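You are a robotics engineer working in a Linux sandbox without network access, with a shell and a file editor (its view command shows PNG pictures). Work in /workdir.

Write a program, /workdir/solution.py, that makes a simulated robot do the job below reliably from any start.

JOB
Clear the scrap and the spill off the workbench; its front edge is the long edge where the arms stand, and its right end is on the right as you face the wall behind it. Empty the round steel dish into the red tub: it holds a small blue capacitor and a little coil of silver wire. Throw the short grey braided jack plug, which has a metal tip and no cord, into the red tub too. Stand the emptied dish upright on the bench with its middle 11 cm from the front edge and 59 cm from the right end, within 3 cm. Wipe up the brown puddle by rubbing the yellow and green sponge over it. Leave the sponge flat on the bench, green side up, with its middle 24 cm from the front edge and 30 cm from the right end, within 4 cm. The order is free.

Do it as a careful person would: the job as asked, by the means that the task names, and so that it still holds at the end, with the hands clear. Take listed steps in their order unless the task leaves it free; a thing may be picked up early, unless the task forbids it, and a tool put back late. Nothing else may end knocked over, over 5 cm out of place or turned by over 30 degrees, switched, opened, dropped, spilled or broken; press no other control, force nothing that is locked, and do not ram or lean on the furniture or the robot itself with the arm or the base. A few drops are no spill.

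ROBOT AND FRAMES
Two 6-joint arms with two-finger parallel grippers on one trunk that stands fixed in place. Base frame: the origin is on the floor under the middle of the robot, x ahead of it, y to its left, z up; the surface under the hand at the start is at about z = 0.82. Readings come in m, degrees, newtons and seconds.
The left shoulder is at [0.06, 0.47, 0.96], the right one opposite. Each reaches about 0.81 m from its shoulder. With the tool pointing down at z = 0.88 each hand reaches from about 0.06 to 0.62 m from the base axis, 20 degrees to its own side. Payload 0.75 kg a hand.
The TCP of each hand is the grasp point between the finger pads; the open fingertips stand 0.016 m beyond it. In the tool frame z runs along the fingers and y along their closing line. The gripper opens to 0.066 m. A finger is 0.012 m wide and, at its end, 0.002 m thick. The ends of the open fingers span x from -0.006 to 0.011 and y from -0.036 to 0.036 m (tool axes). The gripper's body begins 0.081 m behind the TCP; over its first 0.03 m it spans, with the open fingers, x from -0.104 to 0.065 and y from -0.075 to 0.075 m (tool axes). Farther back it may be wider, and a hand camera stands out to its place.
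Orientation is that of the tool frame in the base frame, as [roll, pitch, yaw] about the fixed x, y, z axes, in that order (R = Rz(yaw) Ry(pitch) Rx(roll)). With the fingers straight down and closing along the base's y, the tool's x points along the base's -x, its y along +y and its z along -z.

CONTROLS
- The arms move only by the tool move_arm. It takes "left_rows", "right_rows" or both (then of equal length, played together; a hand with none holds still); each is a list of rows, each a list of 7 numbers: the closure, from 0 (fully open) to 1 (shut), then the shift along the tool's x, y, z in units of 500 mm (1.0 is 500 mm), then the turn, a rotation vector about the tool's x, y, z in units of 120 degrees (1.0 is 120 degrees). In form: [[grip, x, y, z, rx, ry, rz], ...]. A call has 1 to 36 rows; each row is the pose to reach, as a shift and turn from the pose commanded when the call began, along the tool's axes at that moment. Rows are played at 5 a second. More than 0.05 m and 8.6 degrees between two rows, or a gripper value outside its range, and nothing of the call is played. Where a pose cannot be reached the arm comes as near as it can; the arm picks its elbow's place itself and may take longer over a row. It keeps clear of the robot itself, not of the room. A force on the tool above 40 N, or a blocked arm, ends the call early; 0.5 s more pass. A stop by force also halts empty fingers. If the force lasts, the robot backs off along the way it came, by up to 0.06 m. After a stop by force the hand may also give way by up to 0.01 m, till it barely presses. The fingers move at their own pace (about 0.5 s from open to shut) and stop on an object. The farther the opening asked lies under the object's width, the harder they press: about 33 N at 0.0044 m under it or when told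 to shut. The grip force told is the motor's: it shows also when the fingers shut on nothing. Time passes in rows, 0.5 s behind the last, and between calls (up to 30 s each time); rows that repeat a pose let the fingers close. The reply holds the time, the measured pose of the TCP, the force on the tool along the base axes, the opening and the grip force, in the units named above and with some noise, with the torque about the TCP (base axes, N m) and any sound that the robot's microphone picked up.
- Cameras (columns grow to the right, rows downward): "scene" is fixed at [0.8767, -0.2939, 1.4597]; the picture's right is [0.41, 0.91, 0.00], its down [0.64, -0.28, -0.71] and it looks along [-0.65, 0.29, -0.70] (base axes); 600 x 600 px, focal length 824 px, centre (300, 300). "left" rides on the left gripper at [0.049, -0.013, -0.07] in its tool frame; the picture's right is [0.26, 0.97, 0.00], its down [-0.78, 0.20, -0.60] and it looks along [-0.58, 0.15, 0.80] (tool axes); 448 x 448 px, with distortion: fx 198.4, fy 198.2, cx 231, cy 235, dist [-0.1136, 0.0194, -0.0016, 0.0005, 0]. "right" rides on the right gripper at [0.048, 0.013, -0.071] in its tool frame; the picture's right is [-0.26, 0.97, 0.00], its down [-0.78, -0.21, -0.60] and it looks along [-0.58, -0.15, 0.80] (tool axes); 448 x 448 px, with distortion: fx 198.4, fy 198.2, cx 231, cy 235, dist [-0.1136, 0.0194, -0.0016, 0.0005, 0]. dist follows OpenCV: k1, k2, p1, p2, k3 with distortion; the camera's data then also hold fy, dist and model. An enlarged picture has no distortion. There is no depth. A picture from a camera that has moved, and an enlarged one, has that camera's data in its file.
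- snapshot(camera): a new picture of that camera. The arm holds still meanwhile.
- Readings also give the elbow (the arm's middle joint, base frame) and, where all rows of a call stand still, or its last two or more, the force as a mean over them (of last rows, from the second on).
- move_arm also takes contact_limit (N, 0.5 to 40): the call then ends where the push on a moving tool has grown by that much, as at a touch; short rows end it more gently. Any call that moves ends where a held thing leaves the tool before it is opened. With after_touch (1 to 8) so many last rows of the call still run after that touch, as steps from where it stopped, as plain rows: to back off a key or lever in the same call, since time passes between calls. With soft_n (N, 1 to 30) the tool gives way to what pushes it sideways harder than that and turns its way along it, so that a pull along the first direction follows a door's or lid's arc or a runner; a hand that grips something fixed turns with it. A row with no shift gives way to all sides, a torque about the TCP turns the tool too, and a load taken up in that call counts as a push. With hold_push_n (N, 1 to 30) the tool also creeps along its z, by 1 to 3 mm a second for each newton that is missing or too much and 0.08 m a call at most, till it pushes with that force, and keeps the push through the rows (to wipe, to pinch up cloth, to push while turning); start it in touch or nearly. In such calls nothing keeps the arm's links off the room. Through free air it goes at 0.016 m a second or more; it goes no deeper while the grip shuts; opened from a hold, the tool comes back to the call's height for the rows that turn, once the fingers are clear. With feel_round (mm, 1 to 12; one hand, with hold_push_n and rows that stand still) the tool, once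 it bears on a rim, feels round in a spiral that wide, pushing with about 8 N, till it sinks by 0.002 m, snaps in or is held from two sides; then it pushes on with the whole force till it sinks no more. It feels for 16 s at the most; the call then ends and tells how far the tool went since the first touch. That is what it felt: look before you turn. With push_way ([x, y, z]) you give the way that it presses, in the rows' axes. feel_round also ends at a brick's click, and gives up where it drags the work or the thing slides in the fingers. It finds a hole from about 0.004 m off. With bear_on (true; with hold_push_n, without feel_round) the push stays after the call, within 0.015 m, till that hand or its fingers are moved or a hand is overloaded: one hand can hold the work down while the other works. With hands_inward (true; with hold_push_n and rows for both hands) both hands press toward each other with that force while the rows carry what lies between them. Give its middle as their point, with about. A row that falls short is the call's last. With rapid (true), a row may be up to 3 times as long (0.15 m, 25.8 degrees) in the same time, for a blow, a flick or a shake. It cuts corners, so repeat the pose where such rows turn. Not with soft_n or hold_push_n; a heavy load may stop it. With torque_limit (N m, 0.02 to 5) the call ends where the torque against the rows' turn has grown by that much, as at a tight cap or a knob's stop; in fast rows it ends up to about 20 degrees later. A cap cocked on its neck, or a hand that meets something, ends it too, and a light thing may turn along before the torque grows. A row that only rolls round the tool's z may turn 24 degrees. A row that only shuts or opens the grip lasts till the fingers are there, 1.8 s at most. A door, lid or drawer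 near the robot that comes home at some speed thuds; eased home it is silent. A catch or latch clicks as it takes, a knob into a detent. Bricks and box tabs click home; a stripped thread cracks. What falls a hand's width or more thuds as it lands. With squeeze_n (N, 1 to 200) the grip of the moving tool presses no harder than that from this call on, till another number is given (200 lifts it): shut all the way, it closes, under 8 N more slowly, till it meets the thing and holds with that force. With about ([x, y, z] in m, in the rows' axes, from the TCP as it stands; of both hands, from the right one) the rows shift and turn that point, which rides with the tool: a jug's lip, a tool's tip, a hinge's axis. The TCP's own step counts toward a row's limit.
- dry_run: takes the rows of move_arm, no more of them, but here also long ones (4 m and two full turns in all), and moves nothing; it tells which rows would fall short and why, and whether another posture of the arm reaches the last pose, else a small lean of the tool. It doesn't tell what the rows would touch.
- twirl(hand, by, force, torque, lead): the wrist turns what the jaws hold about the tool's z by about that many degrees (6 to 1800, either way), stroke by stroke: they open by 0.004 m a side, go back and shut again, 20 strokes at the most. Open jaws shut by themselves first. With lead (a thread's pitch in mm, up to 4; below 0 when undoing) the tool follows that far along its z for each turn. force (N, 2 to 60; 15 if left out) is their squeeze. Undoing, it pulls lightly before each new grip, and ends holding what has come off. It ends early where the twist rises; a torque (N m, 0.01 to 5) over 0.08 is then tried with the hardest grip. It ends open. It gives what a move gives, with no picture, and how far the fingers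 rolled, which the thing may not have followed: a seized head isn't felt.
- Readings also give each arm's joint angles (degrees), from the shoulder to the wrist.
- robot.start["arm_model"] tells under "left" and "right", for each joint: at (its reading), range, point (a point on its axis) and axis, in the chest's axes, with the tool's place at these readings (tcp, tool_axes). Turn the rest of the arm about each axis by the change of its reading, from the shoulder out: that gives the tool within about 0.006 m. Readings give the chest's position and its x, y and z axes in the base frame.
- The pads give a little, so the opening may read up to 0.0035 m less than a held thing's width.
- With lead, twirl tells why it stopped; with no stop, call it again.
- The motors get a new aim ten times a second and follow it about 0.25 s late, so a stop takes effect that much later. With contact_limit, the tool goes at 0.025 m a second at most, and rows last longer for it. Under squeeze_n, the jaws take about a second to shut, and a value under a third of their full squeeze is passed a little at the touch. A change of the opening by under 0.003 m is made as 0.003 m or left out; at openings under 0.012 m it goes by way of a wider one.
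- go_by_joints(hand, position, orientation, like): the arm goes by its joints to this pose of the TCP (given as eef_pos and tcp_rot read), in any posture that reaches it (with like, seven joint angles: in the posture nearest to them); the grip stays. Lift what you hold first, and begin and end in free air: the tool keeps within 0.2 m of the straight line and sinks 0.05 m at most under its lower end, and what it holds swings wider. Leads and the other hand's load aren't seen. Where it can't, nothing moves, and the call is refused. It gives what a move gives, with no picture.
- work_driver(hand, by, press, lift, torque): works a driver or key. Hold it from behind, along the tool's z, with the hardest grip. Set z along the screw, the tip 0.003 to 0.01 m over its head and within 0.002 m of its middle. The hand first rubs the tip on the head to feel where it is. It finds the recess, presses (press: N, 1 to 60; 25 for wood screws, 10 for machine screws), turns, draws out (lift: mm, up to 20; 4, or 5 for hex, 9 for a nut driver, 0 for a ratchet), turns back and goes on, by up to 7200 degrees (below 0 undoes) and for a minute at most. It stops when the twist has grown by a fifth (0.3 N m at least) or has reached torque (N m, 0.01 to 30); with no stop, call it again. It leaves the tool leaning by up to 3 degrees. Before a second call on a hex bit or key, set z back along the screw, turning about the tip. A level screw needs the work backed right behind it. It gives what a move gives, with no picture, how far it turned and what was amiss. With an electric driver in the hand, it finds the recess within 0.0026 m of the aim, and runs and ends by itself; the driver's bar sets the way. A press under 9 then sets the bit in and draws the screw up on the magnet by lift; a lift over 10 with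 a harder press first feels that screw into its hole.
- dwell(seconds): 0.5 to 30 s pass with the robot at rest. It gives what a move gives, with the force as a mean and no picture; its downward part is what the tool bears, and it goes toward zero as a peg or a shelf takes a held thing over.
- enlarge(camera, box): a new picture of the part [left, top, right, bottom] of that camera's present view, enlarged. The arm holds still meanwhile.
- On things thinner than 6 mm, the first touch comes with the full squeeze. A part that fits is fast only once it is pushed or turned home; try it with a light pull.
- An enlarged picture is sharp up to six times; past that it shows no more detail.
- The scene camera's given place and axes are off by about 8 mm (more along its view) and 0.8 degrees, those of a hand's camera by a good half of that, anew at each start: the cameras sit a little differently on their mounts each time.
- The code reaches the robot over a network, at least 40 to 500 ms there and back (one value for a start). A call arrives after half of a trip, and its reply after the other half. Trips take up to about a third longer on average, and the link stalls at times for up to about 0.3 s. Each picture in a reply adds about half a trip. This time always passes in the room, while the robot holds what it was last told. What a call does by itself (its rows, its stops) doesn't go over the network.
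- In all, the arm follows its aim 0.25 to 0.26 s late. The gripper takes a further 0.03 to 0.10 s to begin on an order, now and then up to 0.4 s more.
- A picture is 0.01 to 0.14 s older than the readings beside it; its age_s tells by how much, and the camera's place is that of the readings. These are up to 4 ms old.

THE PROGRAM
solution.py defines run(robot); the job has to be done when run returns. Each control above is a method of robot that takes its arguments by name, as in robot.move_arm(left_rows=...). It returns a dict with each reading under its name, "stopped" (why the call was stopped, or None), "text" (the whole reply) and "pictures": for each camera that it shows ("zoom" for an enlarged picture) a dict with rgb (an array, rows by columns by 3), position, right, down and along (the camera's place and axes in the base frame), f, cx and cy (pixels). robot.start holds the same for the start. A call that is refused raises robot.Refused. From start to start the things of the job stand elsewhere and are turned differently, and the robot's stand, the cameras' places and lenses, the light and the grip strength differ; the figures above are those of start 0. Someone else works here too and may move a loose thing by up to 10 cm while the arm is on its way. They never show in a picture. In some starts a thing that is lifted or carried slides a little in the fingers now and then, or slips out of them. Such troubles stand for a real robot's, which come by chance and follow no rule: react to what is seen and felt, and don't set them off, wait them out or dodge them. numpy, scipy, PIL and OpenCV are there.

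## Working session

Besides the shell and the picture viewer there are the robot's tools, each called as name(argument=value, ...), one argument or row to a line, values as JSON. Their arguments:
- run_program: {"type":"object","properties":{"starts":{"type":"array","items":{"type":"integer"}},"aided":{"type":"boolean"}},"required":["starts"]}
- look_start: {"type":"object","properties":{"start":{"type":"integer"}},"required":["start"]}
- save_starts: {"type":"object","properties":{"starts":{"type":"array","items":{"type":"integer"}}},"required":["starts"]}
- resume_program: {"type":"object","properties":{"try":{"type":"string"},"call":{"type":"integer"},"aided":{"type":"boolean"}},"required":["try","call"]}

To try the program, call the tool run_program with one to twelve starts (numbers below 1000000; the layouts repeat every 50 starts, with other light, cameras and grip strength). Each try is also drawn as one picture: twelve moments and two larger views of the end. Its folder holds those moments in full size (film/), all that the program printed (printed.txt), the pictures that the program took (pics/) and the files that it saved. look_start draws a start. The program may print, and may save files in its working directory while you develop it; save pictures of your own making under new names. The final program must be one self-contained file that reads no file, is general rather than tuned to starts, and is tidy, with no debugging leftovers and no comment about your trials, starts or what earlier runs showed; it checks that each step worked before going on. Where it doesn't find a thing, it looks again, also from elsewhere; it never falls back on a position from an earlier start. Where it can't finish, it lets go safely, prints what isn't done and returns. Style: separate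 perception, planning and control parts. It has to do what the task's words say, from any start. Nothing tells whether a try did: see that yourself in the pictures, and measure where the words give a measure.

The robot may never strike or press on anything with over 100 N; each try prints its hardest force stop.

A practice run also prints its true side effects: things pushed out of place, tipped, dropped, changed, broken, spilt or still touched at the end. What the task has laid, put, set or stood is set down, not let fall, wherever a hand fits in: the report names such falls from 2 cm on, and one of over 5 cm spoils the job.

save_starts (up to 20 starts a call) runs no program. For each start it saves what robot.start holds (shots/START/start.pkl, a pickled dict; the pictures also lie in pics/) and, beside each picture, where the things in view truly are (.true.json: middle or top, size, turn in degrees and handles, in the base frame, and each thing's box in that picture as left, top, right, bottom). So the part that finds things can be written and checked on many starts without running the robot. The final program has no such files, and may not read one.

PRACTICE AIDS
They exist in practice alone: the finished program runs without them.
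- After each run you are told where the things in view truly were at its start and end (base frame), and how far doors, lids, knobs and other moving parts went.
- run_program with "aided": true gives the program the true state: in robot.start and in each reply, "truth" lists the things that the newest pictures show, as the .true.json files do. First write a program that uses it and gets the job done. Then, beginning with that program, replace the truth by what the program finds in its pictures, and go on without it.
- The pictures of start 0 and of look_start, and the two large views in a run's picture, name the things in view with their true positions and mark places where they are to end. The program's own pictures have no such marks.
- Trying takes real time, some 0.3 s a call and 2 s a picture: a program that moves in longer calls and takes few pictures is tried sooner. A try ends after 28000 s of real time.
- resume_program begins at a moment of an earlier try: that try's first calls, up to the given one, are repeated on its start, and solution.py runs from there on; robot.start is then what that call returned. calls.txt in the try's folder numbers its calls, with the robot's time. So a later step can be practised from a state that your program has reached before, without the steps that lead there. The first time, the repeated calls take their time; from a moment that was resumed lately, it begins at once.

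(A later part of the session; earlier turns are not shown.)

```bash
cd /workdir; cat src/20_plan.py
```

```text
# ---------------------------------------------------------------- planning: reach and clearance

def excess(value, easy, limit):
    """Zero up to easy, one at limit, and prohibitive beyond it."""
    share = np.maximum((value - easy) / (limit - easy), 0)
    return np.where(share > 1, 100 + share, share ** 2)


FEASIBLE = 100  # plans that cost less break no limit
EASY = 2.2  # plans that cost less keep well away from all limits


def cheapest(options):
    """The best of some plans, each of which begins with its cost."""
    return min(options, key=lambda option: option[0])


class Arm:
    """One arm's geometry, and how its true tool pose lies against the readings."""

    def __init__(self, model, chest, camera):
        points = np.array(model["point"]) + chest
        self.camera = camera  # in the tool frame
        self.shoulder = points[1]
        self.upper, self.fore = distance(points[1], points[3]), distance(points[3], points[5])
        self.hand = distance(points[5], np.add(model["tcp"], chest))
        self.offset, self.twist = np.zeros(3), np.eye(3)

    def true(self, read):
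        return Pose(read.p + self.offset, self.twist @ read.R)

    def as_read(self, true):
        return Pose(true.p - self.offset, self.twist.T @ true.R)

    def outward(self, xy):
        """The heading from the shoulder to a place."""
        return bearing(np.asarray(xy)[..., :2] - self.shoulder[:2])

    def joints(self, read):
        """The angles at waist, shoulder and elbow and the wrist's swivel, bend and roll for poses as read."""
        wrist = read.p - self.hand * read.R[..., 2]
        out, up = np.linalg.norm(wrist[..., :2] - self.shoulder[:2], axis=-1), wrist[..., 2] - self.shoulder[2]
        cosine = (out ** 2 + up ** 2 - self.upper ** 2 - self.fore ** 2) / (2 * self.upper * self.fore)
        elbow = np.arccos(np.clip(cosine, -1, 1))
        lean = np.arctan2(out, up) - np.arctan2(self.fore * np.sin(elbow), self.upper + self.fore * np.cos(elbow))
        waist = self.outward(wrist)
        m = np.swapaxes(turn(UP, waist) @ turn(Y_AXIS, np.degrees(lean + elbow)), -1, -2) @ read.R
        rest = [lean, elbow, np.arctan2(m[..., 1, 2], m[..., 0, 2]), np.arccos(np.clip(m[..., 2, 2], -1, 1)),
                np.arctan2(m[..., 2, 1], -m[..., 2, 0])]
        return np.stack([waist, *np.degrees(rest)], -1)

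    def forearm(self, joints):
        """The forearm's pose at the wrist, its z pointing away from the elbow."""
        waist, lean, elbow = np.moveaxis(joints[..., :3], -1, 0)
        upper, fore = (turn(UP, waist) @ turn(Y_AXIS, angle) for angle in (lean, lean + elbow))
        return Pose(self.shoulder + self.upper * upper[..., 2] + self.fore * fore[..., 2], fore)

    def tool(self, joints):
        swivel, bend, roll = np.moveaxis(joints[..., 3:], -1, 0)
        forearm = self.forearm(joints)
        orientation = forearm.R @ turn(UP, swivel) @ turn(Y_AXIS, bend) @ turn(UP, roll)
        return Pose(forearm.p + self.hand * orientation[..., 2], orientation)

    def links(self, poses):
        """Points along the forearm."""
        return self.forearm(self.joints(self.as_read(poses))) @ np.outer([0, -0.08, -0.16], UP)

    def strain(self, poses):
        """The cost of poses by how near the joints come to their ends. A straight elbow reads friction as force."""
        _, lean, elbow, swivel, bend, roll = np.moveaxis(self.joints(self.as_read(poses)), -1, 0)
        return (3 * excess(-elbow, -54, -25) + excess(elbow, 130, 145) + excess(lean, 62, 77)
                + excess(-bend, -38, -16) + excess(bend, 105, 121)
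                + excess(np.abs(swivel), 90, 160) + excess(np.abs(roll), 90, 165))


def tool_orientation(yaw, tilt=0.0, lean_heading=None):
    """Fingers down, closing across the heading yaw, then tilted so that they point towards lean_heading (or yaw)."""
    axis = at_height(heading((yaw if lean_heading is None else lean_heading) - 90.0), -BENCH_Z)
    return turn(axis, tilt) @ turn(UP, yaw) @ FINGERS_DOWN


def tool_yaw(poses):
    return bearing(poses.R[..., 1]) - 90


def finger_points(opening):
    """Points on the fingers' hull in the tool frame, from the tips up."""
    back = np.array([0, 0.008, 0.016, 0.026, 0.038, 0.052, 0.07])
    return np.array([(x, side * (opening / 2 + y), FINGERTIP - 0.001 - b) for b in back for side in (-1, 1)
                     for x in (-0.005 - 0.3 * b, 0.006 + 0.22 * b) for y in (0, 0.002 + 0.48 * b)])


def box_points(xs, ys, zs):
    return [(x, y, z) for x in xs for y in ys for z in zs]


# The fingers' rail, the housing behind it, the camera in front of it, and the wrist.
BODY_POINTS = np.array(box_points((-0.035, 0.035), (-0.075, -0.037, 0, 0.037, 0.075), (-0.081, -0.111))
                       + box_points((-0.104, -0.07), (-0.025, 0.025), (-0.088, -0.135))
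                       + box_points((0.065,), (-0.03, 0, 0.03), (-0.06, -0.111))
                       + [(0.04 * c, 0.04 * s, -0.17) for c, s in heading(np.arange(0, 360, 60))])
FOREARM_RADIUS = 0.045
PLATFORM_FRONT, PLATFORM_TOP = 0.19, 0.90
CRUISE_Z = BENCH_Z + TUB.height + FINGERTIP + 0.025  # an empty hand passes over the tub wherever that may be
SAFE_Z = 1.10  # and here it passes over the bottle


def keep_out(edges):
    """The back of the bench and its right rear corner, where tall tools and bottles are kept, as solid things."""
    parts = [((0.42, 0.9), (-0.1, 1.6), 0.15),  # from the front edge, from the right end, height
             ((0.275, 0.9), (-0.1, 0.13), 0.23)]
    return [Thing(Shape(np.ptp(deep), np.ptp(along), 0.0, height), edges.place(np.mean(deep), np.mean(along)),
                  bearing(edges.inward)) for deep, along, height in parts]


class Room:
    """What stands in the way."""

    def __init__(self, things):
        self.things = [thing for thing in things if thing is not None]

    def plus(self, *things):
        return Room([*self.things, *things])

    def gap(self, points):
        """The least distance of each set of points from the things and from the robot's own platform."""
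        gaps = [np.maximum(points[..., 0] - PLATFORM_FRONT, points[..., 2] - PLATFORM_TOP)]
        for thing in self.things:
            gaps.append(np.maximum(thing.outside(points), points[..., 2] - BENCH_Z - thing.shape.height))
        return np.min(gaps, axis=0).min(-1)

    def cost(self, arm, poses, opening, load=None, touched=(), margin=0.0):
        """The cost of tool poses by reach and clearance.

        Fingers and load may come near the things in touched; the hand's body keeps an added margin from all things.
        """
        whole = self.plus(*touched)
        body, links = poses @ BODY_POINTS, arm.links(poses)
        body_gap = np.minimum(whole.gap(body) - margin, body[..., 2].min(-1) - BENCH_Z)
        link_gap = np.minimum(whole.gap(links), links[..., 2].min(-1) - BENCH_Z) - FOREARM_RADIUS
        low_points = finger_points(opening) if load is None else np.r_[finger_points(opening), load]
        return (arm.strain(poses) + excess(-body_gap, -0.03, -0.004) + excess(-link_gap, -0.05, -0.01)
                + excess(-self.gap(poses @ low_points), -0.018, -0.002))


def arm_yaw(arm, pose):
    """The tool's yaw, counted so that the way from one value to another stays within the wrist's range."""
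    outward = arm.outward(pose.p)
    return outward + wrapped(tool_yaw(pose) - outward)


def route(arm, room, start, goal, opening, load=None):
    """The cost and the poses of a path of the form up, across, down. A load stays as low as it can.

    Where the straight way is out of reach, the path bows toward the shoulder.
    """
    swing = arm_yaw(arm, goal) - arm_yaw(arm, start)
    unswung = Pose(goal.p, turn(UP, -swing) @ goal.R)
    shares = np.linspace(0, 1, 3 + int(max(distance(start.p, goal.p) / 0.015, abs(swing) / 8)))
    across = Pose.stack([start.toward(unswung, share) for share in shares])
    across = Pose(across.p, turn(UP, swing * shares) @ across.R)
    inward = at_height(-heading(arm.outward(across.p)) * np.sin(np.pi * shares)[:, None], -BENCH_Z)
    lowest = max(min(start.p[2], goal.p[2]), CRUISE_Z if load is None else BENCH_Z)
    options = []
    for least, bow in product(lowest + np.arange(0, 0.15, 0.01), (0, 0.03, 0.07)):
        path = across.shifted(np.maximum(least - across.p[:, 2:], 0) * UP + bow * inward)
        cost = room.cost(arm, path, opening, load)[1:].max() + 4 * (least - BENCH_Z) + 6 * bow
        options.append((cost, [path[k] for k in range(len(shares))] + [goal]))
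    return cheapest(options)


# ---------------------------------------------------------------- planning: the steps

class Grasp(NamedTuple):
    """A way of taking a thing. Poses are the tool's, in the thing's frame."""
    cost: float
    hand: str
    opening: float
    stages: list  # on the way on to the thing; the first two are for looking at it
    grip: Pose  # once the fingers have closed


def with_tips_at(xy, height, orientation, opening):
    """The tool pose with the middle of its fingertips over xy and their lowest corner at this height."""
    tips = finger_points(opening)[:8] @ orientation.T
    return Pose(at_height(xy, height - tips[:, 2].min()) - FINGERTIP * orientation[:, 2] * (1, 1, 0), orientation)


def plan_park(arm, eye):
    """A resting pose with the arm drawn in, and swung inward as far as the eye needs to see the bench."""
    sights = Grid((0.19, -0.32), (0.60, 0.42), 0.02).points().reshape(-1, 1, 3) - eye
    options = []
    for yaw in -np.sign(arm.shoulder[1]) * np.arange(15, 76, 15):
        pose = Pose(np.r_[arm.shoulder[:2] + 0.225 * heading(yaw), SAFE_Z], tool_orientation(yaw))
        parts = np.r_[pose @ BODY_POINTS, pose @ finger_points(FULL_OPENING), arm.links(pose)] - eye
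        passing = np.linalg.norm(np.cross(sights, parts), axis=-1) / np.linalg.norm(sights, axis=-1)
        options.append((np.mean(passing.min(1) < FOREARM_RADIUS) + abs(yaw) / 2000, pose))
    return cheapest(options)[1]


def plan_view(arms, room, xy, height):
    """A tool pose whose camera sees a place from this height and about straight above; as (cost, hand, pose)."""
    options, rim = [], at_height(xy + 0.05 * heading(np.arange(0, 360, 15)))
    ways = product(range(-160, 161, 20), range(0, 51, 10), (0, 0.02, 0.035))
    for (hand, arm), (swing, tilt, short) in product(arms.items(), ways):
        outward = arm.outward(xy)
        orientation = tool_orientation(outward + swing, tilt, outward)
        pose = Pose(at_height(xy - short * heading(outward), height) - orientation @ arm.camera.p, orientation)
        rays = pose.inverse() @ rim - arm.camera.p
        off_axis = np.degrees(np.arccos(rays @ arm.camera.R[:, 2] / np.linalg.norm(rays, axis=1)))
        x, y, _ = (arm.camera.p + rays * (FINGERTIP - arm.camera.p[2]) / rays[:, 2:]).T
        hidden = np.mean((off_axis > 46) | ((np.abs(y) > FULL_OPENING / 2 - 0.003) & (x < 0.011)))
        options.append((room.cost(arm, pose, FULL_OPENING) + 6 * hidden + 15 * short + abs(swing) / 400, hand, pose))
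    return cheapest(options)


def pinch_opening(shape):
    return shape.width + 0.019


def plan_pinch(arms, room, thing, tub):
    """The best grasp across the width of a small thing, if possible by a hand that also reaches the tub."""
    grasps, opening = [], pinch_opening(thing.shape)
    drops = {hand: plan_drop(arm, room, tub, finger_points(opening))[0] for hand, arm in arms.items()}
    room = room.plus(tub)
    for (hand, arm), yaw in product(arms.items(), thing.yaw + np.arange(0, 360, 30 if thing.shape.round else 180)):
        leans = [(tilt, yaw) for tilt in (0, 12, -12, 24, -24, 36)] + list(product((8, 16), (yaw + 90, yaw - 90)))
        for tilt, lean_heading in leans:
            pose = with_tips_at(thing.xy, 0.0, tool_orientation(yaw, tilt, lean_heading), opening)
            poses = [pose.raised(height) for height in (0.065, 0.035, 0.012, 0)]
            cost = room.cost(arm, Pose.stack(poses), opening, touched=[thing]).max()
            cost += min(drops[hand], FEASIBLE / 2) / 3 + (abs(tilt) / 30 if lean_heading == yaw else tilt / 8)
            stages = [thing.pose.inverse() @ pose for pose in poses]
            grasps.append(Grasp(cost, hand, opening, stages, stages[-1]))
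    return cheapest(grasps)


DROP_OPENING = 0.022


def plan_drop(arm, room, tub, load):
    """The cost, and the tool's poses over the tub and in it, for letting go of a small thing with the points load."""
    options, outward = [], arm.outward(tub.xy)
    points = np.r_[finger_points(DROP_OPENING), load]
    for tilt, swing, height in product(range(0, 41, 10), (0, -30, 30), (0.02, 0.028, 0.036, 0.046)):
        place = tub.xy + heading(outward) * np.tan(np.radians(tilt)) * (TUB.height - height) / 2
        pose = with_tips_at(place, height, tool_orientation(outward + swing, tilt, outward), DROP_OPENING)
        pose = pose.raised(max(BENCH_Z + 0.012 - (pose @ points)[:, 2].min(), 0))
        placed = pose @ points
        free = np.maximum(-tub.outside(placed) - 0.003, placed[:, 2] - BENCH_Z - TUB.height).min()
        poses = [pose.raised(BENCH_Z + TUB.height + 0.02 - placed[:, 2].min()), pose]
        cost = room.cost(arm, Pose.stack(poses), DROP_OPENING, touched=[tub]).max()
        options.append((cost + excess(-free, -0.016, -0.006) + 25 * height + tilt / 60, poses))
    return cheapest(options)


DISH_OPENING = 0.022
DISH_HOVER = 0.05
POUR_TILTS = np.arange(0, 131, 10)
POUR_YAWS = np.arange(-140, 141, 10)


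def rim_grip(tilt, side):
    """The tool's pose in the dish's frame for a grip on its wall; the fingers point along x, tilted from upright."""
    tip_height = 0.011
    place = (0.55 * (DISH.height - tip_height) * np.tan(np.radians(tilt)), side * (DISH.corner - 0.002))
    return with_tips_at(place, tip_height, tool_orientation(0.0, tilt), 0.0).raised(-BENCH_Z)


def plan_stand(arm, room, thing, grip, content=None):
    """The yaw that best suits taking or leaving a thing with this grip, clear of its content; as (cost, Thing)."""
    yaws = np.arange(0, 360, 7.5)
    poses = Pose(np.tile(at_height(thing.xy), (len(yaws), 1)), turn(UP, yaws)) @ grip
    costs = np.maximum(*(room.cost(arm, poses.raised(up), DISH_OPENING, touched=[thing]) for up in (0, DISH_HOVER)))
    costs += np.abs(wrapped(tool_yaw(poses) - arm.outward(thing.xy))) / 300
    if content is not None:
        gap = content.outside(poses @ finger_points(DISH_OPENING)[:16]).min(-1)
        costs += np.clip(1 - gap / 0.008, 0, 1.5)
    return costs.min(), replace(thing, yaw=yaws[costs.argmin()])


def plan_pour(arm, room, tub, grip):
    """The cost and the tool's poses for tipping the held dish over the tub, from level to past upright.

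    For each part of the rim that could serve as the lip, the dish's yaw along the way is found by dynamic programming.
    """
    load = grip.inverse() @ DISH.hull[::2]
    tilts = POUR_TILTS[:, None] + 0.0 * POUR_YAWS
    yaws = arm.outward(tub.xy) - tool_yaw(grip) + POUR_YAWS + 0.0 * tilts
    apart = np.abs(np.subtract.outer(POUR_YAWS, POUR_YAWS))
    options = []
    for lip_angle in bearing(grip.p) + np.arange(80, 281, 20):
        lip = np.r_[DISH.corner * heading(lip_angle), DISH.height]
        orientations = turn(UP, yaws) @ turn(np.r_[heading(lip_angle + 90), 0], tilts)
        lips = at_height(tub.xy - 0.012 * heading(yaws + lip_angle), TUB.height + 0.016)
        lips[..., 2] += DISH.height * np.maximum(np.cos(np.radians(tilts)), 0) + np.maximum(0.008 - tilts / 5000, 0)
        tools = Pose(lips - orientations @ lip, orientations) @ grip
        lifts = np.maximum(BENCH_Z + 0.028 - (tools @ BODY_POINTS)[..., 2].min(-1), 0)
        tools = tools.shifted(lifts[..., None] * UP)
        costs = room.plus(tub).cost(arm, tools, 0.005, load, margin=0.018) + excess(lifts, 0, 0.045) * 4
        wrist = arm.joints(arm.as_read(tools))[..., 3:]
        total, ways = costs[0], []
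        for k in range(1, len(POUR_TILTS)):
            swing = np.abs(wrist[k, :, None] - wrist[k - 1, None, :]).max(-1)
            step = total + excess(apart, 0, 21) / (2 if POUR_TILTS[k] < 70 else 1) + excess(swing, 15, 45)
            ways.append(step.argmin(1))
            total = step.min(1) + costs[k]
        columns = [total.argmin()]
        for way in ways[::-1]:
            columns.insert(0, way[columns[0]])
        cost = total.min() if total.min() >= FEASIBLE else total.min() / 5
        options.append((cost, [tools[k, column] for k, column in enumerate(columns)]))
    return cheapest(options)


def plan_dish_grasp(arms, room, dish, capacitor, destination, tub=None):
    """The best grasp for bringing the dish to a place, by way of a pour into the tub if one is given."""
    options = []
    for (hand, arm), tilt, side in product(arms.items(), (20, 32, 42), (-1, 1)):
        grip = rim_grip(tilt, side)
        cost, turned = plan_stand(arm, room.plus(tub), dish, grip, capacitor)
        cost += plan_stand(arm, room.plus(tub), Thing(DISH, destination), sagged(grip))[0] + tilt / 100
        stages = [dish.pose.inverse() @ turned.pose @ grip.raised(height) for height in (DISH_HOVER, 0.03, 0)]
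        options.append((Grasp(cost, hand, DISH_OPENING, stages, stages[-1]), sagged(grip)))
    best = None
    for grasp, grip in sorted(options, key=lambda option: option[0].cost):
        if best is not None and grasp.cost >= best.cost:
            break
        if tub is not None and grasp.cost < FEASIBLE:
            grasp = grasp._replace(cost=grasp.cost + plan_pour(arms[grasp.hand], room, tub, grip)[0])
        best = cheapest([grasp, best or grasp])
    return best


def clear_place(room, shape, goal, leeway):
    """The place within leeway of the goal that keeps a thing clear of the others, whichever way it is turned."""
    places = Grid.around(goal, leeway, leeway / 8).points().reshape(-1, 3)
    away = np.linalg.norm(places[:, :2] - goal, axis=1)
    gaps = room.gap(places[:, None]) - shape.length / 2
    best = np.argmax(np.where(away <= leeway, np.minimum(gaps, 0.018) - 0.3 * away, -1))
    if gaps[best] < 0.002:
        raise Failed("something stands in its place")
    return places[best, :2]


SPONGE_GRIP = 0.042
# The sponge is as wide as the open jaws. One finger goes down beside it and keeps nudging it while the other follows.
# For each stage: the roll, and how far the first fingertip is beside the sponge and over its top.
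STRADDLE = [(18, 0.005, 0.035), (18, 0.005, 0.008), (18, 0.005, -0.009), (18, -0.002, -0.009),
            (0, -0.006, -0.009), (0, -0.008, -0.02)]


def sponge_reach(arm, places, grip):
    """The strain of bringing the held sponge to all these places at the one yaw that suits them best."""
    sponges = Pose(at_height(places)[:, None], turn(UP, np.arange(0, 360, 15.0)))
    tools = sponges @ grip
    return arm.strain(Pose(tools.p, np.broadcast_to(tools.R, tools.p.shape + (3,)))).max(0).min()


def plan_straddle(arms, room, sponge, errands):
    """The best way of getting a finger down either side of the sponge; errands are sets of places to reach with it."""
    grasps = []
    for (hand, arm), yaw, tilt, side in product(arms.items(), (0, 180), (0, 12, -12, 24, -24, 34, -34), (-1, 1)):
        level = tool_orientation(yaw, tilt)
        tip = np.array([0, side * np.sign(level[1, 1]) * FULL_OPENING / 2, FINGERTIP - 0.001])
        ahead = level[0, 2] * 0.012
        stages = []
        for roll, beside, over in STRADDLE:
            orientation = turn(X_AXIS, -side * roll) @ level
            place = np.array([ahead, side * (FULL_OPENING / 2 + beside), SPONGE.height + over])
            stages.append(Pose(place - orientation @ tip, orientation))
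        cost = room.cost(arm, sponge.pose @ Pose.stack(stages), FULL_OPENING, touched=[sponge]).max() + abs(tilt) / 30
        grip = Pose(stages[-1].p * (1, 0, 1), level)
        cost += sum(sponge_reach(arm, places, grip) for places in errands)
        grasps.append(Grasp(cost, hand, FULL_OPENING, stages, grip))
    return cheapest(grasps)


def plan_wipe(arm, room, spill, grip):
    """The cost and the tool's poses for rubbing the held sponge to and fro over the places in spill."""
    edges = np.r_[finger_points(SPONGE_GRIP), grip.inverse() @ SPONGE.hull]
    spill = spill[::len(spill) // 400 + 1]
    options = [(np.inf, None)]
    for yaw in np.arange(0, 360, 15):
        axes = heading(np.array([yaw, yaw + 90]))
        low, high = (spill @ axes.T).min(0), (spill @ axes.T).max(0)
        middle, half = (low + high) / 2, np.maximum((high - low) / 2 - (0.022, 0.0), (0, 0.022))
        if arm.strain(Thing(SPONGE, middle @ axes, yaw).pose @ grip) >= FEASIBLE:
            continue
        stroke = np.linspace(-half[1], half[1], int(half[1] / 0.003))
        lanes = np.linspace(-half[0], half[0], int(np.ceil(half[0] / 0.014)) + 1)
        wanted = (middle + [(lane, side) for lane in lanes for side in (*stroke, *stroke[::-1])]) @ axes
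        places = Grid.around(middle @ axes, 0.1, 0.004).points().reshape(-1, 3)
        tools = Pose(places, np.tile(turn(UP, yaw), (len(places), 1, 1))) @ grip
        usable = np.flatnonzero((room.gap(tools @ edges) > 0.009) & (arm.strain(tools) < FEASIBLE))
        if not len(usable):
            continue
        chosen = usable[np.linalg.norm(wanted[:, None] - places[usable, :2], axis=-1).argmin(1)]
        passes = (Thing(SPONGE, np.zeros(2), yaw).outside(spill[:, None] - places[chosen, :2]) < -0.006).sum(1)
        cost = room.cost(arm, tools[chosen], SPONGE_GRIP).max() + 60 * np.mean(np.maximum(1 - passes / 8, 0))
        cost += 100 * max(np.linalg.norm(np.diff(places[chosen], axis=0), axis=-1).max() - 0.03, 0)
        options.append((cost, [tools[k] for k in chosen[::2]]))
    return cheapest(options)


def plan_sponge_rest(arm, room, xy, grip):
    """The cost, the sponge at rest, and the shift that draws the open jaws off along its length."""
    options = []
    for yaw, way in product(np.arange(0, 360, 15), (-1, 1)):
        sponge = Thing(SPONGE, xy, yaw)
        pose, shift = sponge.pose @ grip, np.r_[way * 0.074 * heading(yaw), 0]
        poses = Pose.stack([pose, pose.shifted(shift / 2), pose.shifted(shift), pose.shifted(shift).raised(0.04)])
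        gap = room.gap(sponge.hull)
        cost = room.cost(arm, poses, FULL_OPENING).max() + excess(-gap, -0.02, 0.0)
        options.append((cost + abs(wrapped(tool_yaw(pose))) / 90 + 8 * shift[0], sponge, shift))
    return cheapest(options)
```

```bash
cd /workdir; cat src/30_control.py
```

```text
# ---------------------------------------------------------------- control

class Stopped(Failed):
    """A move ended early."""

    def __init__(self, reason):
        super().__init__(reason)
        row = re.search(r"row (\d+)", reason)
        self.rows_played = int(row[1]) - 1 if row else 0
        self.slip = "held thing" in reason


@dataclass(eq=False)
class Load:
    """A held thing: where it was taken, the grip it was taken with, and how it has given way since."""
    name: str
    origin: Thing
    first_grip: Pose
    sag: np.ndarray

    @property
    def grip(self):
        return sagged(self.first_grip, self.sag)

    @property
    def points(self):
        return self.grip.inverse() @ self.origin.shape.hull


class Hand:
    """Moves one tool along true poses, taking up the sag and the play that weight and friction give its joints."""
    PLAY = np.array([0.22, 1.15, 0.45, 0.2, 0.25, 0.15])
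    SAG = np.array([0, 4.5, 0, 0, 0, 0])  # for each metre that the wrist stands out
    ROWS_A_CALL = 22

    def __init__(self, robot, readings, name):
        self.robot, self.readings, self.name = robot, readings, name
        self.given_mount = self.read.inverse() @ View(readings["pictures"][name]).pose
        self.arm = Arm(readings["arm_model"][name], np.array(readings["chest position"]), self.given_mount)
        self.aim = self._holding_aim(self.arm.joints(self.read))  # the joint angles last commanded
        self.aimed_opening = FULL_OPENING
        self.load = None

    @property
    def read(self):
        orientation = Rotation.from_euler("xyz", self.readings[self.name + "_tcp_rot"], degrees=True).as_matrix()
        return Pose(np.array(self.readings[self.name + "_eef_pos"]), orientation)

    @property
    def pose(self):
        return self.arm.true(self.read)

    @property
    def opening(self):
        return self.readings[self.name + "_width"]

    @property
    def holds(self):
        return self.opening > 0.0012 and self.readings[self.name + "_gripper_force"] > 2.5

    @property
    def bears(self):
        """Whether the tool or its load rests on something: the upward force is more than the joints' friction."""
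        return self.readings[self.name + "_force"][2] > 12.5

    def _holding_aim(self, joints):
        """The command that just bears the arm's weight at these joint angles."""
        return joints - self.SAG * distance(self.arm.forearm(joints).p[:2], self.arm.shoulder[:2])

    def _send(self, steps):
        closure = float(np.clip(1 - self.aimed_opening / FULL_OPENING, 0, 1))
        rows = [np.r_[closure, step.p / 0.5, turn_between(np.eye(3), step.R) / 120].tolist() for step in steps]
        try:
            reply = self.robot.move_arm(**{self.name + "_rows": rows})
        except self.robot.Refused as refusal:
            raise Failed(f"the {self.name} arm refused a move: {refusal}") from refusal
        self.readings.update(reply)
        if reply["stopped"]:
            self.aim = self.arm.joints(self.read)
            raise Stopped(reply["stopped"])

    def _play(self, poses):
        """One call. Each joint's command leads it by its play, in the direction in which it is to go."""
        joints = self.arm.joints(self.read)
        lead = np.clip(wrapped(self.aim - self._holding_aim(joints)), -self.PLAY, self.PLAY)
        commanded, steps = self.arm.tool(self._holding_aim(joints) + lead).inverse(), []
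        for goal in self.arm.joints(self.arm.as_read(Pose.stack(poses))):
            joints, lead = goal, np.clip(lead + 6 * wrapped(goal - joints), -self.PLAY, self.PLAY)
            steps.append(commanded @ self.arm.tool(self._holding_aim(joints) + lead))
        self._send(steps)
        reached = self._holding_aim(self.arm.joints(self.read))
        driven = np.abs(lead) >= self.PLAY
        self.aim = reached + np.where(driven, lead, wrapped(self._holding_aim(joints) + lead - reached))

    def follow(self, path, step=0.02, swing=5.0):
        """Goes through the poses of a path, by at most this step and this swing in a row. Fails if the load is lost."""
        poses, slips = [self.pose], 0
        for goal in path:
            start = poses[-1]
            angle = np.linalg.norm(turn_between(start.R, goal.R))
            count = int(max(distance(start.p, goal.p) / step, angle / swing)) + 1
            poses += [start.toward(goal, (k + 1) / count) for k in range(count)]
        del poses[0]
        while poses:
            played = self.ROWS_A_CALL
            try:
                self._play(poses[:played])
            except Stopped as stop:
                played, slips = max(stop.rows_played - 1, 0), slips + 1
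                if not stop.slip or slips > 12:
                    raise
                self.set_opening(self.aimed_opening)
            if self.load and not self.holds:
                raise Failed(f"the {self.load.name} is not in the fingers")
            del poses[:played]

    def go(self, *path, step=0.004, swing=5.0, tolerance=0.002):
        """Goes slowly along a path and corrects what is left of the way, unless the tool has met something."""
        self.follow(path, step, swing)
        for _ in range(2):
            if distance(self.pose.p, path[-1].p) > tolerance and not self.bears:
                self.follow(path[-1:], 0.005)

    def set_opening(self, opening):
        """Moves the fingers and waits for them. A soft thing that gives way can end the call, so it is repeated."""
        self.aimed_opening = opening
        for _ in range(4):
            with suppress(Stopped):
                return self._send([Pose(np.zeros(3), np.eye(3))] * 5)


class Cameras:
    """Takes pictures and ties them to one map of the bench."""

    def __init__(self, robot):
        self.robot = robot
        self.map = None
        self.tints = {}
        self.scene_pose = View(robot.start["pictures"]["scene"]).pose
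        self.latest = None  # the last whole view, and the hand that took it

    def _take(self, camera):
        view = View(self.robot.snapshot(camera=camera)["pictures"][camera], self.tints.get(camera))
        self.tints[camera] = view.tint
        return view

    def scene(self):
        self.latest = self._take("scene").at(self.scene_pose), None
        return self.latest[0]

    def glance(self, hand):
        """The view from a hand at its pose as read, and the tool's pose as read."""
        view = self._take(hand.name)
        return view, view.pose @ hand.given_mount.inverse()

    def locate(self, hand, view, read, searches):
        """Finds the true pose of a hand's view and learns from it how the arm's readings err. None if it can't.

        Each search is a reach in cells of the map, and a guess of how much higher the hand is than it seems.
        """
        mount = hand.arm.camera
        view.fingers = finger_mask(view, mount, hand.opening)
        for reach, higher in searches:
            located = self.map.locate(view.at(hand.arm.true(read).raised(higher) @ mount), reach)
            if located is not None:
                true = located.pose @ mount.inverse()
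                hand.arm.offset, hand.arm.twist = true.p - read.p, true.R @ read.R.T
                return located
        return None

    def look(self, hand):
        """The view from a hand at its true pose, or failing that at the pose last learnt."""
        view, read = self.glance(hand)
        located = self.locate(hand, view, read, [(22, 0), (60, 0), (40, -0.015), (40, 0.015)])
        self.latest = located or view.at(hand.arm.true(read) @ hand.arm.camera), hand
        return self.latest[0]

    def tool_in_latest(self):
        """The true pose of the tool that took the latest view."""
        view, hand = self.latest
        return view.pose @ hand.arm.camera.inverse()

    def zoom(self, point, radius):
        """An enlarged picture of what lies round a point in the latest view."""
        view, hand = self.latest
        camera, size = hand.name if hand else "scene", view.rgb.shape[0]
        side = int(np.clip(2 * radius * view.focal[0] / distance(point, view.pose.p), size / 6, size))
        left, top = np.clip(np.round(view.project(point) - side / 2), 0, size - side).astype(int).tolist()
        picture = self.robot.enlarge(camera=camera, box=[left, top, left + side, top + side])["pictures"]["zoom"]
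        close = View(picture, view.tint).at(view.pose)
        if hand:
            close.fingers = finger_mask(close, hand.arm.camera, hand.opening)
        return close
```

```bash
cd /workdir; cat src/40_job.py
```

```text
# ---------------------------------------------------------------- the job: getting about and finding things

SURVEY_PLACES = {"right": [(0.33, -0.16, 1.06), (0.36, -0.33, 1.10), (0.31, -0.44, 1.11)],
                 "left": [(0.35, 0.065, 1.035), (0.38, 0.30, 1.04)]}
SEARCH_PLACES = [np.array(place) for place in product((0.30, 0.46), (-0.2, 0.02, 0.24))]
SEARCH_RADIUS = 0.14
FINDERS = {"tub": find_tubs, "dish": find_dishes, "sponge": find_sponges,
           "plug": find_plugs, "capacitor": find_capacitors, "coil": find_coils}
SCRAP = ("plug", "capacitor", "coil")
SCRAP_DEPTH = 0.35  # what lies farther from the front edge is not taken for scrap


class Workcell:
    """The robot at the bench: what it knows of the things, how it finds them and how it gets about."""

    def __init__(self, robot):
        readings = dict(robot.start)
        self.hands = {name: Hand(robot, readings, name) for name in HANDS}
        self.arms = {name: hand.arm for name, hand in self.hands.items()}
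        self.cameras = Cameras(robot)
        self.parked = {name: plan_park(arm, self.cameras.scene_pose.p) for name, arm in self.arms.items()}
        self.survey_shots = []
        self.edges = None
        self.things = {}  # those that rest on the bench, as last seen
        self.lifted = set()  # the names of those that a hand has taken at some time
        self.clutter = []  # the small things that lie about as they did before the work began

    def room(self, *without):
        return Room(keep_out(self.edges)).plus(*(thing for name, thing in self.things.items() if name not in without))

    def travel(self, hand, goal):
        load = hand.load.points if hand.load else None
        _, path = route(hand.arm, self.room(), hand.pose, goal, hand.aimed_opening, load)
        hand.follow(path, 0.012 if hand.load else 0.02)

    def park(self, but=None):
        """Takes the empty hands out of the way and out of the scene camera's view of the bench."""
        for hand in self.hands.values():
            if hand is not but and not hand.load and distance(hand.pose.p, self.parked[hand.name].p) > 0.05:
                if hand.pose.p[2] < CRUISE_Z:
                    hand.follow([hand.pose.raised(CRUISE_Z - hand.pose.p[2])], 0.008)
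                hand.aimed_opening = FULL_OPENING
                self.travel(hand, self.parked[hand.name])

    def survey(self):
        """Calibrates the cameras against each other and finds the bench's edges. Each call adds new views."""
        cameras, shots = self.cameras, self.survey_shots
        aside = len(shots) * np.array([0.003, -0.003, 0.001])
        self.hands["right"].follow([self.hands["right"].pose.raised(max(SAFE_Z - self.hands["right"].pose.p[2], 0))])
        for name, places in SURVEY_PLACES.items():
            hand = self.hands[name]
            for place in places:
                hand.follow([Pose(place + aside, FINGERS_DOWN)], 0.025)
                shots.append((hand, *cameras.glance(hand)))
            hand.follow([self.parked[name]], 0.025)
            views = [view for owner, view, _ in shots if owner is hand]
            mounts = [calibrate_mount(view, hand.given_mount, hand.opening) for view in views]
            mounts = [mount for mount in mounts if mount is not None] or [hand.given_mount]
            hand.arm.camera = min(mounts, key=lambda mount: sum(distance(mount.p, other.p) for other in mounts))
        scene = cameras.scene()
        cameras.map = BenchMap(scene)
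        ties = [(view.at(read @ hand.arm.camera), read.p, cameras.locate(hand, view, read, [(70, 0)]))
                for hand, view, read in shots]
        cameras.scene_pose = adjust_scene_camera(scene, [tie for tie in ties if tie[2] is not None])
        scene = scene.at(cameras.scene_pose)
        cameras.map = BenchMap(scene)
        located = [(hand, cameras.locate(hand, view, read, [(50, 0)])) for hand, view, read in shots]
        located = [(hand, view) for hand, view in located if view is not None]
        if len({hand.name for hand, _ in located}) < len(HANDS):
            raise Failed("a hand's pictures don't match the scene camera's")
        for _, view in located:
            cameras.map.add(view)
        self.edges = find_edges([scene, *(view for _, view in located)])
        if self.edges is None:
            raise Failed("the bench's edges don't show")
        self.clutter = find_capacitors(scene) + [found[0] for found in strays(scene, Grid(*WORK_AREA), 0.003)]

    def remove(self, name):
        """Notes that a thing leaves the bench, and returns it."""
        thing = self.things.pop(name)
        self.lifted.add(name)
        self.clutter = [other for other in self.clutter if distance(other.xy, thing.xy) > 0.012]
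        return thing

    def bare(self, view):
        """The same view without what the large things cover."""
        return view.hidden_by(*(thing.hull for name, thing in self.things.items() if name not in SCRAP))

    def lies_free(self, name, thing):
        """Whether scrap lies by itself on the front of the bench. Of what lay there at first, only the plug counts."""
        from_front, from_right = self.edges.measure(thing.xy)
        is_new = all(distance(thing.xy, old.xy) > 0.012 for old in self.clutter)
        return (0 < from_front < SCRAP_DEPTH and from_right > 0 and self.room(name).gap(thing.pose.p[None]) > 0.003
                and (is_new or (name == "plug" and name not in self.lifted)))

    def find_scrap(self, view, name, near):
        """The likely pieces of scrap in a view. What is seen from afar counts only if it holds up when enlarged."""
        found = FINDERS[name](self.bare(view), near, SEARCH_RADIUS)
        for thing in sorted(found, key=lambda thing: near is not None and distance(thing.xy, near) > 0.015):
            if self.lies_free(name, thing) and distance(view.pose.p, thing.pose.p) < 0.3:
                yield thing
            elif self.lies_free(name, thing):
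                yield from FINDERS[name](self.bare(self.cameras.zoom(thing.pose.p, 0.06)), thing.xy, 0.015)

    def spot(self, view, name, anywhere=False):
        """Notes a thing's place if the view shows it about where it was last, or anywhere; says whether it does."""
        known = self.things.get(name)
        near = known.xy if known and not anywhere else None
        for thing in self.find_scrap(view, name, near) if name in SCRAP else FINDERS[name](view, near, SEARCH_RADIUS):
            self.things[name] = thing.turned_like(known or thing)
            return True
        return False

    def look_down_on(self, xy, height):
        """The view of a hand's camera from straight over a place."""
        cost, name, pose = plan_view(self.arms, self.room(), xy, height)
        if cost >= FEASIBLE:
            raise Failed("no hand gets there to look")
        hand = self.hands[name]
        self.park(but=hand)
        hand.aimed_opening = FULL_OPENING
        self.travel(hand, pose)
        self.cameras.look(hand)
        hand.follow([pose], 0.008)
        return self.cameras.look(hand)

    def views(self, near=None):
        """Ever more thorough looks at the bench, beginning round a place if one is given."""
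        places = SEARCH_PLACES
        if near is not None:
            places = [near, *(place for place in places if distance(place, near) < 0.22)]
        with suppress(Failed):
            self.park()
        yield self.cameras.scene()
        for place in places:
            yield self.cameras.zoom(at_height(place), 0.16)
        for place in places:
            with suppress(Failed):
                yield self.look_down_on(place, 0.26)

    def search(self, name):
        """Looks for a thing from wherever it takes, and says whether it is found."""
        if name in self.things and any(self.spot(view, name) for view in self.views(self.things[name].xy)):
            return True
        return any(self.spot(view, name, anywhere=True) for view in self.views())

    def seek(self, name):
        if not self.search(name):
            raise Failed(f"the {name} is nowhere to be seen")
        return self.things[name]

    def unmoved(self, hand, name):
        """Looks at a thing from the hand, or else from the scene camera; says whether it is still where it was."""
        cameras, before, load = self.cameras, self.things[name], hand.load
        for look in (lambda: cameras.look(hand), cameras.scene, lambda: cameras.zoom(at_height(before.xy), 0.16)):
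            view = look()
            if self.spot(view.hidden_by(hand.pose @ load.points) if load else view, name):
                after = self.things[name]
                return distance(before.xy, after.xy) < 0.01 and abs(after.yaw - before.yaw) < 15
        raise Failed(f"the {name} is out of sight")


# ---------------------------------------------------------------- the job: the steps

class Job:
    """Looks at what is left to do and does the first such thing, until nothing is left."""
    TRIES = 6
    TRIES_IN_A_ROW = 3  # then the other steps get their turn, which may clear the way

    def __init__(self, robot):
        self.cell = Workcell(robot)
        self.cameras = self.cell.cameras
        self.in_tub = set()
        self.pours = 0
        self.puddle = None  # the places that it covered at first
        self.stains = None  # the places that are to be wiped
        self.rubbed = False
        self.needed = {self.cell.survey: "the whole job, since the bench could not be surveyed"}  # with what is amiss

    def goal(self, name):
        return self.cell.edges.place(*GOALS[name])

    # ------------------------------------------------------------ taking and leaving things

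    def take(self, name, grasp, opening):
        """Goes on to a thing, closes the fingers to this opening and lifts it."""
        cell, hand = self.cell, self.cell.hands[grasp.hand]
        if grasp.cost >= FEASIBLE:
            raise Failed(f"there is no way to take the {name}")
        cell.park(but=hand)
        hand.aimed_opening = grasp.opening
        cell.travel(hand, cell.things[name].pose @ grasp.stages[0])
        for stage in grasp.stages[1:3]:
            if not cell.unmoved(hand, name):
                raise Failed(f"the {name} has been moved")
            hand.go(cell.things[name].pose @ stage)
        thing = cell.things[name]
        if grasp.stages[3:]:
            hand.go(*(thing.pose @ stage for stage in grasp.stages[3:]), step=0.002, swing=2)
        self.cameras.look(hand)
        hand.set_opening(opening)
        if not hand.holds:
            raise Failed(f"the fingers missed the {name}")
        hand.load = Load(name, cell.remove(name), grasp.grip, USUAL_SAG if name == "dish" else np.zeros(6))
        hand.go(hand.pose.raised(0.024), tolerance=0.005)
        return hand

    def measure_grip(self, hand):
        """Learns the hand's true pose and how the dish lies in it."""
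        view, load = self.cameras.look(hand), hand.load
        if load.name == "dish":
            load.sag = find_sag(view, self.cameras.tool_in_latest(), load.first_grip, load.sag)

    def lower(self, hand, thing, opening):
        """Sets the load down so that it rests as thing does, and opens the fingers."""
        self.cell.travel(hand, (thing.pose @ hand.load.grip).raised(0.018))
        self.measure_grip(hand)
        with suppress(Stopped):
            hand.go((thing.pose @ hand.load.grip).raised(-0.001), step=0.003)
        if (hand.pose @ hand.load.points)[:, 2].min() > BENCH_Z + 0.012:
            raise Failed(f"the {hand.load.name} doesn't come down to the bench")
        self.cell.things[hand.load.name], hand.load = thing, None
        hand.set_opening(opening)

    def put_down(self, hand, xy, leeway):
        """Leaves the load on a clear place within leeway of xy and takes the hand off it."""
        load, room = hand.load, self.cell.room()
        self.measure_grip(hand)
        thing = Thing(load.origin.shape, clear_place(room, load.origin.shape, xy, leeway))
        if load.name == "sponge":
            cost, thing, shift = plan_sponge_rest(hand.arm, room, thing.xy, load.grip)
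            opening = FULL_OPENING
        else:
            cost, thing = plan_stand(hand.arm, room, thing, load.grip)
            shift, opening = np.zeros(3), hand.opening + 0.018
        if cost >= FEASIBLE:
            raise Failed(f"there is no way to put the {load.name} down there")
        self.lower(hand, thing, opening)
        hand.follow([hand.pose.shifted(shift), hand.pose.shifted(shift).raised(0.05)], 0.004)

    def put_away(self, hand):
        """Leaves the dish or the sponge at its goal, and scrap where both hands reach it."""
        if hand.load.name in GOALS:
            self.put_down(hand, self.goal(hand.load.name), 0.012)
        else:
            self.put_down(hand, np.array([self.cell.edges.place(0.09, 0)[0], 0.0]), 0.06)

    def put_back(self, hand):
        self.put_down(hand, hand.load.origin.xy, 0.05)

    def let_go(self, hand):
        """Lowers the load where it is until it bears on something, and opens the fingers."""
        with suppress(Stopped):
            hand.follow([hand.pose.raised(BENCH_Z - (hand.pose @ hand.load.points)[:, 2].min())], 0.003)
        hand.set_opening(FULL_OPENING)

    def bring_to_tub(self, hand, plan):
        """Plans the tool's poses for the tub as it then stands, carries the load to the first, and returns them."""
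        cell = self.cell
        for _ in range(3):
            cost, poses = plan(hand.arm, cell.room("tub"), cell.things["tub"], hand.load)
            if cost >= FEASIBLE:
                raise Failed(f"there is no way to bring the {hand.load.name} to the tub")
            cell.travel(hand, poses[0])
            if cell.unmoved(hand, "tub"):
                self.measure_grip(hand)
                cost, adjusted = plan(hand.arm, cell.room("tub"), cell.things["tub"], hand.load)
                poses = adjusted if cost < FEASIBLE else poses
                cell.travel(hand, poses[0])
                return poses
        raise Failed("the tub keeps moving")

    def inspect_tub(self, *expected):
        """Notes which of the expected things lie in the tub; looks from a second place if one doesn't show."""
        cell = self.cell
        for height, aside in ((0.2, 0.0), (0.24, 0.025)):
            if not self.in_tub >= set(expected):
                cell.spot(cell.look_down_on(cell.things["tub"].xy + (0, aside), height), "tub")
                tub = cell.things["tub"]
                self.in_tub |= tub_contents(self.cameras.zoom(at_height(tub.xy), 0.07), tub) & set(expected)

    def recover(self):
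        """After a failed step: puts down what is still held, notes where a lost thing went, and opens the fingers."""
        for hand in self.cell.hands.values():
            for way in (self.put_away, self.put_back, self.let_go):
                with suppress(*TROUBLES):
                    if hand.load and hand.holds:
                        hand.follow([hand.pose.raised(0.015)], 0.005)
                        way(hand)
            if hand.load:
                below = (hand.pose @ hand.load.points).mean(0)[:2]
                self.cell.things[hand.load.name], hand.load = replace(hand.load.origin, xy=below), None
            if hand.aimed_opening < FULL_OPENING:
                hand.set_opening(min(hand.opening + 0.02, FULL_OPENING))

    # ------------------------------------------------------------ the steps

    def throw(self, name):
        cell = self.cell
        tub, thing = cell.seek("tub"), cell.seek(name)
        hand = self.take(name, plan_pinch(cell.arms, cell.room(name, "tub"), thing, tub), 0.0)
        over, inside = self.bring_to_tub(hand, lambda arm, room, tub, load: plan_drop(arm, room, tub, load.points))
        hand.follow([inside], 0.006)
        hand.load = None
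        hand.set_opening(max(DROP_OPENING, hand.opening + 0.01))
        hand.follow([over], 0.006)
        self.inspect_tub(name)

    def throw_plug(self):
        if "plug" in self.cell.lifted:
            self.inspect_tub("plug")
        if "plug" not in self.in_tub:
            self.throw("plug")

    def gather(self, name):
        """Deals with a thing from the dish that isn't in the tub: it lies on the bench, or else still in the dish."""
        self.inspect_tub(name)
        if name in self.in_tub:
            return
        if self.cell.search(name):
            self.throw(name)
        elif self.pours < 2:
            self.empty_dish()
        else:
            raise Failed(f"the {name} is nowhere to be seen")

    def gather_capacitor(self):
        self.gather("capacitor")

    def gather_coil(self):
        self.gather("coil")

    def plan_dish(self, pour):
        cell = self.cell
        dish = cell.seek("dish")
        inside = find_capacitors(self.cameras.zoom(at_height(dish.xy, 0.015), 0.06), dish.xy, DISH.corner, 0.004)
        room, tub = (cell.room("dish", "tub"), cell.things["tub"]) if pour else (cell.room("dish"), None)
        return plan_dish_grasp(cell.arms, room, dish, next(iter(inside), None), self.goal("dish"), tub)

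    def empty_dish(self):
        """Pours the dish out over the tub. If that is awkward from where it stands, it goes to its goal first."""
        self.cell.seek("tub")
        grasp = self.plan_dish(pour=True)
        if grasp.cost > EASY and distance(self.cell.things["dish"].xy, self.goal("dish")) > 0.03:
            self.stand_dish()
            grasp = self.plan_dish(pour=True)
        hand = self.take("dish", grasp, 0.0)
        self.measure_grip(hand)
        poses = self.bring_to_tub(hand, lambda arm, room, tub, load: plan_pour(arm, room, tub, load.grip))
        for part in (poses[:7], poses[7:10], poses[10:]):
            hand.follow(part, 0.008, 3)
            self.cameras.look(hand)
        self.pours += 1
        for part in (poses[8:], poses[:8]):
            hand.follow([pose.raised(0.012) for pose in reversed(part)], 0.012, 5)
            self.cameras.look(hand)
        self.put_away(hand)
        self.inspect_tub("capacitor", "coil")

    def stand_dish(self):
        self.put_away(self.take("dish", self.plan_dish(pour=False), 0.0))

    def take_sponge(self, *errands):
        cell = self.cell
        sponge = cell.seek("sponge")
        return self.take("sponge", plan_straddle(cell.arms, cell.room("sponge"), sponge, errands), SPONGE_GRIP)

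    def wipe(self):
        cell = self.cell
        if self.stains is None:
            raise Failed("the puddle is nowhere to be seen")
        round_stains = self.stains[np.argmax(self.stains @ heading(np.arange(0, 360, 90)).T, axis=0)]
        hand = self.take_sponge(0.2 * self.stains.mean(0) + 0.8 * round_stains, self.goal("sponge")[None])
        cost, strokes = plan_wipe(hand.arm, cell.room(), self.stains, hand.load.grip)
        if cost >= FEASIBLE:
            raise Failed("there is no way to rub the sponge over the puddle")
        cell.travel(hand, strokes[0].raised(0.015))
        self.cameras.look(hand)
        hand.follow([pose.raised(-0.004) for pose in strokes + strokes[::-1]], 0.015)
        self.rubbed = True
        hand.follow([strokes[0].raised(0.018)], 0.006)
        self.put_away(hand)

    def lay_sponge(self):
        self.put_away(self.take_sponge(self.goal("sponge")[None]))

    # ------------------------------------------------------------ the checks

    def check_puddle(self):
        """Says whether the puddle is gone, and notes what is to be wiped: the rests if they are small, or else all."""
        cell = self.cell
        if self.puddle is None:
            patches = (patch for view in cell.views() for patch in find_puddles(cell.bare(view)))
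            self.puddle = next((p for p in patches if cell.room().gap(at_height(p.mean(0))[None]) > 0), None)
        if self.puddle is None:
            return False
        middle = self.puddle.mean(0)

        def look_closely():
            return find_stains(cell.bare(self.cameras.zoom(at_height(middle), 0.11)), middle)

        stains, in_sight = look_closely()
        if in_sight < 0.92:
            with suppress(Failed):
                cell.look_down_on(middle, 0.22)
                stains = np.r_[stains, look_closely()[0]]
                cell.park()
        self.stains = stains if self.rubbed and len(stains) < 1500 else np.r_[self.puddle, stains]
        return len(self.stains) < 70

    def review(self):
        """Looks at the bench and notes the steps that are still needed."""
        cell = self.cell
        with suppress(Failed):
            cell.park()
        scene = self.cameras.scene()
        seen = {name for name in ("tub", "dish", "sponge") if cell.spot(scene, name)}
        wiped = self.check_puddle()

        def placed(name, tolerance):
            with suppress(Failed):
                thing = cell.things[name] if name in seen else cell.seek(name)
                return distance(thing.xy, self.goal(name)) < tolerance

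        checks = [("plug" in self.in_tub, self.throw_plug, "the jack plug is not seen in the tub"),
                  (self.pours > 0 or self.in_tub >= {"capacitor", "coil"}, self.empty_dish, "the dish is not emptied"),
                  ("capacitor" in self.in_tub, self.gather_capacitor, "the capacitor is not seen in the tub"),
                  ("coil" in self.in_tub, self.gather_coil, "the coil is not seen in the tub"),
                  (placed("dish", 0.018), self.stand_dish, "the dish doesn't stand at its place"),
                  (wiped, self.wipe, "the puddle is not wiped up"),
                  (placed("sponge", 0.024), self.lay_sponge, "the sponge doesn't lie green side up at its place")]
        self.needed = {step: amiss for done, step, amiss in checks if not done}

    def attempt(self, step):
        try:
            step()
            return True
        except TROUBLES as trouble:
            print(f"{step.__name__}: {trouble}")
            self.recover()
            return False

    def run(self):
        tries = Counter()
        surveyed = any(self.attempt(self.cell.survey) for _ in range(3))
        while surveyed and any(self.attempt(self.review) for _ in range(3)):
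            step = min(self.needed, key=lambda step: tries[step] // self.TRIES_IN_A_ROW, default=None)
            if step is None or tries[step] >= self.TRIES:
                break
            tries[step] += 1
            self.attempt(step)
        print(f"Not done: {'; '.join(self.needed.values())}." if self.needed else "Done.")


def run(robot):
    Job(robot).run()
```

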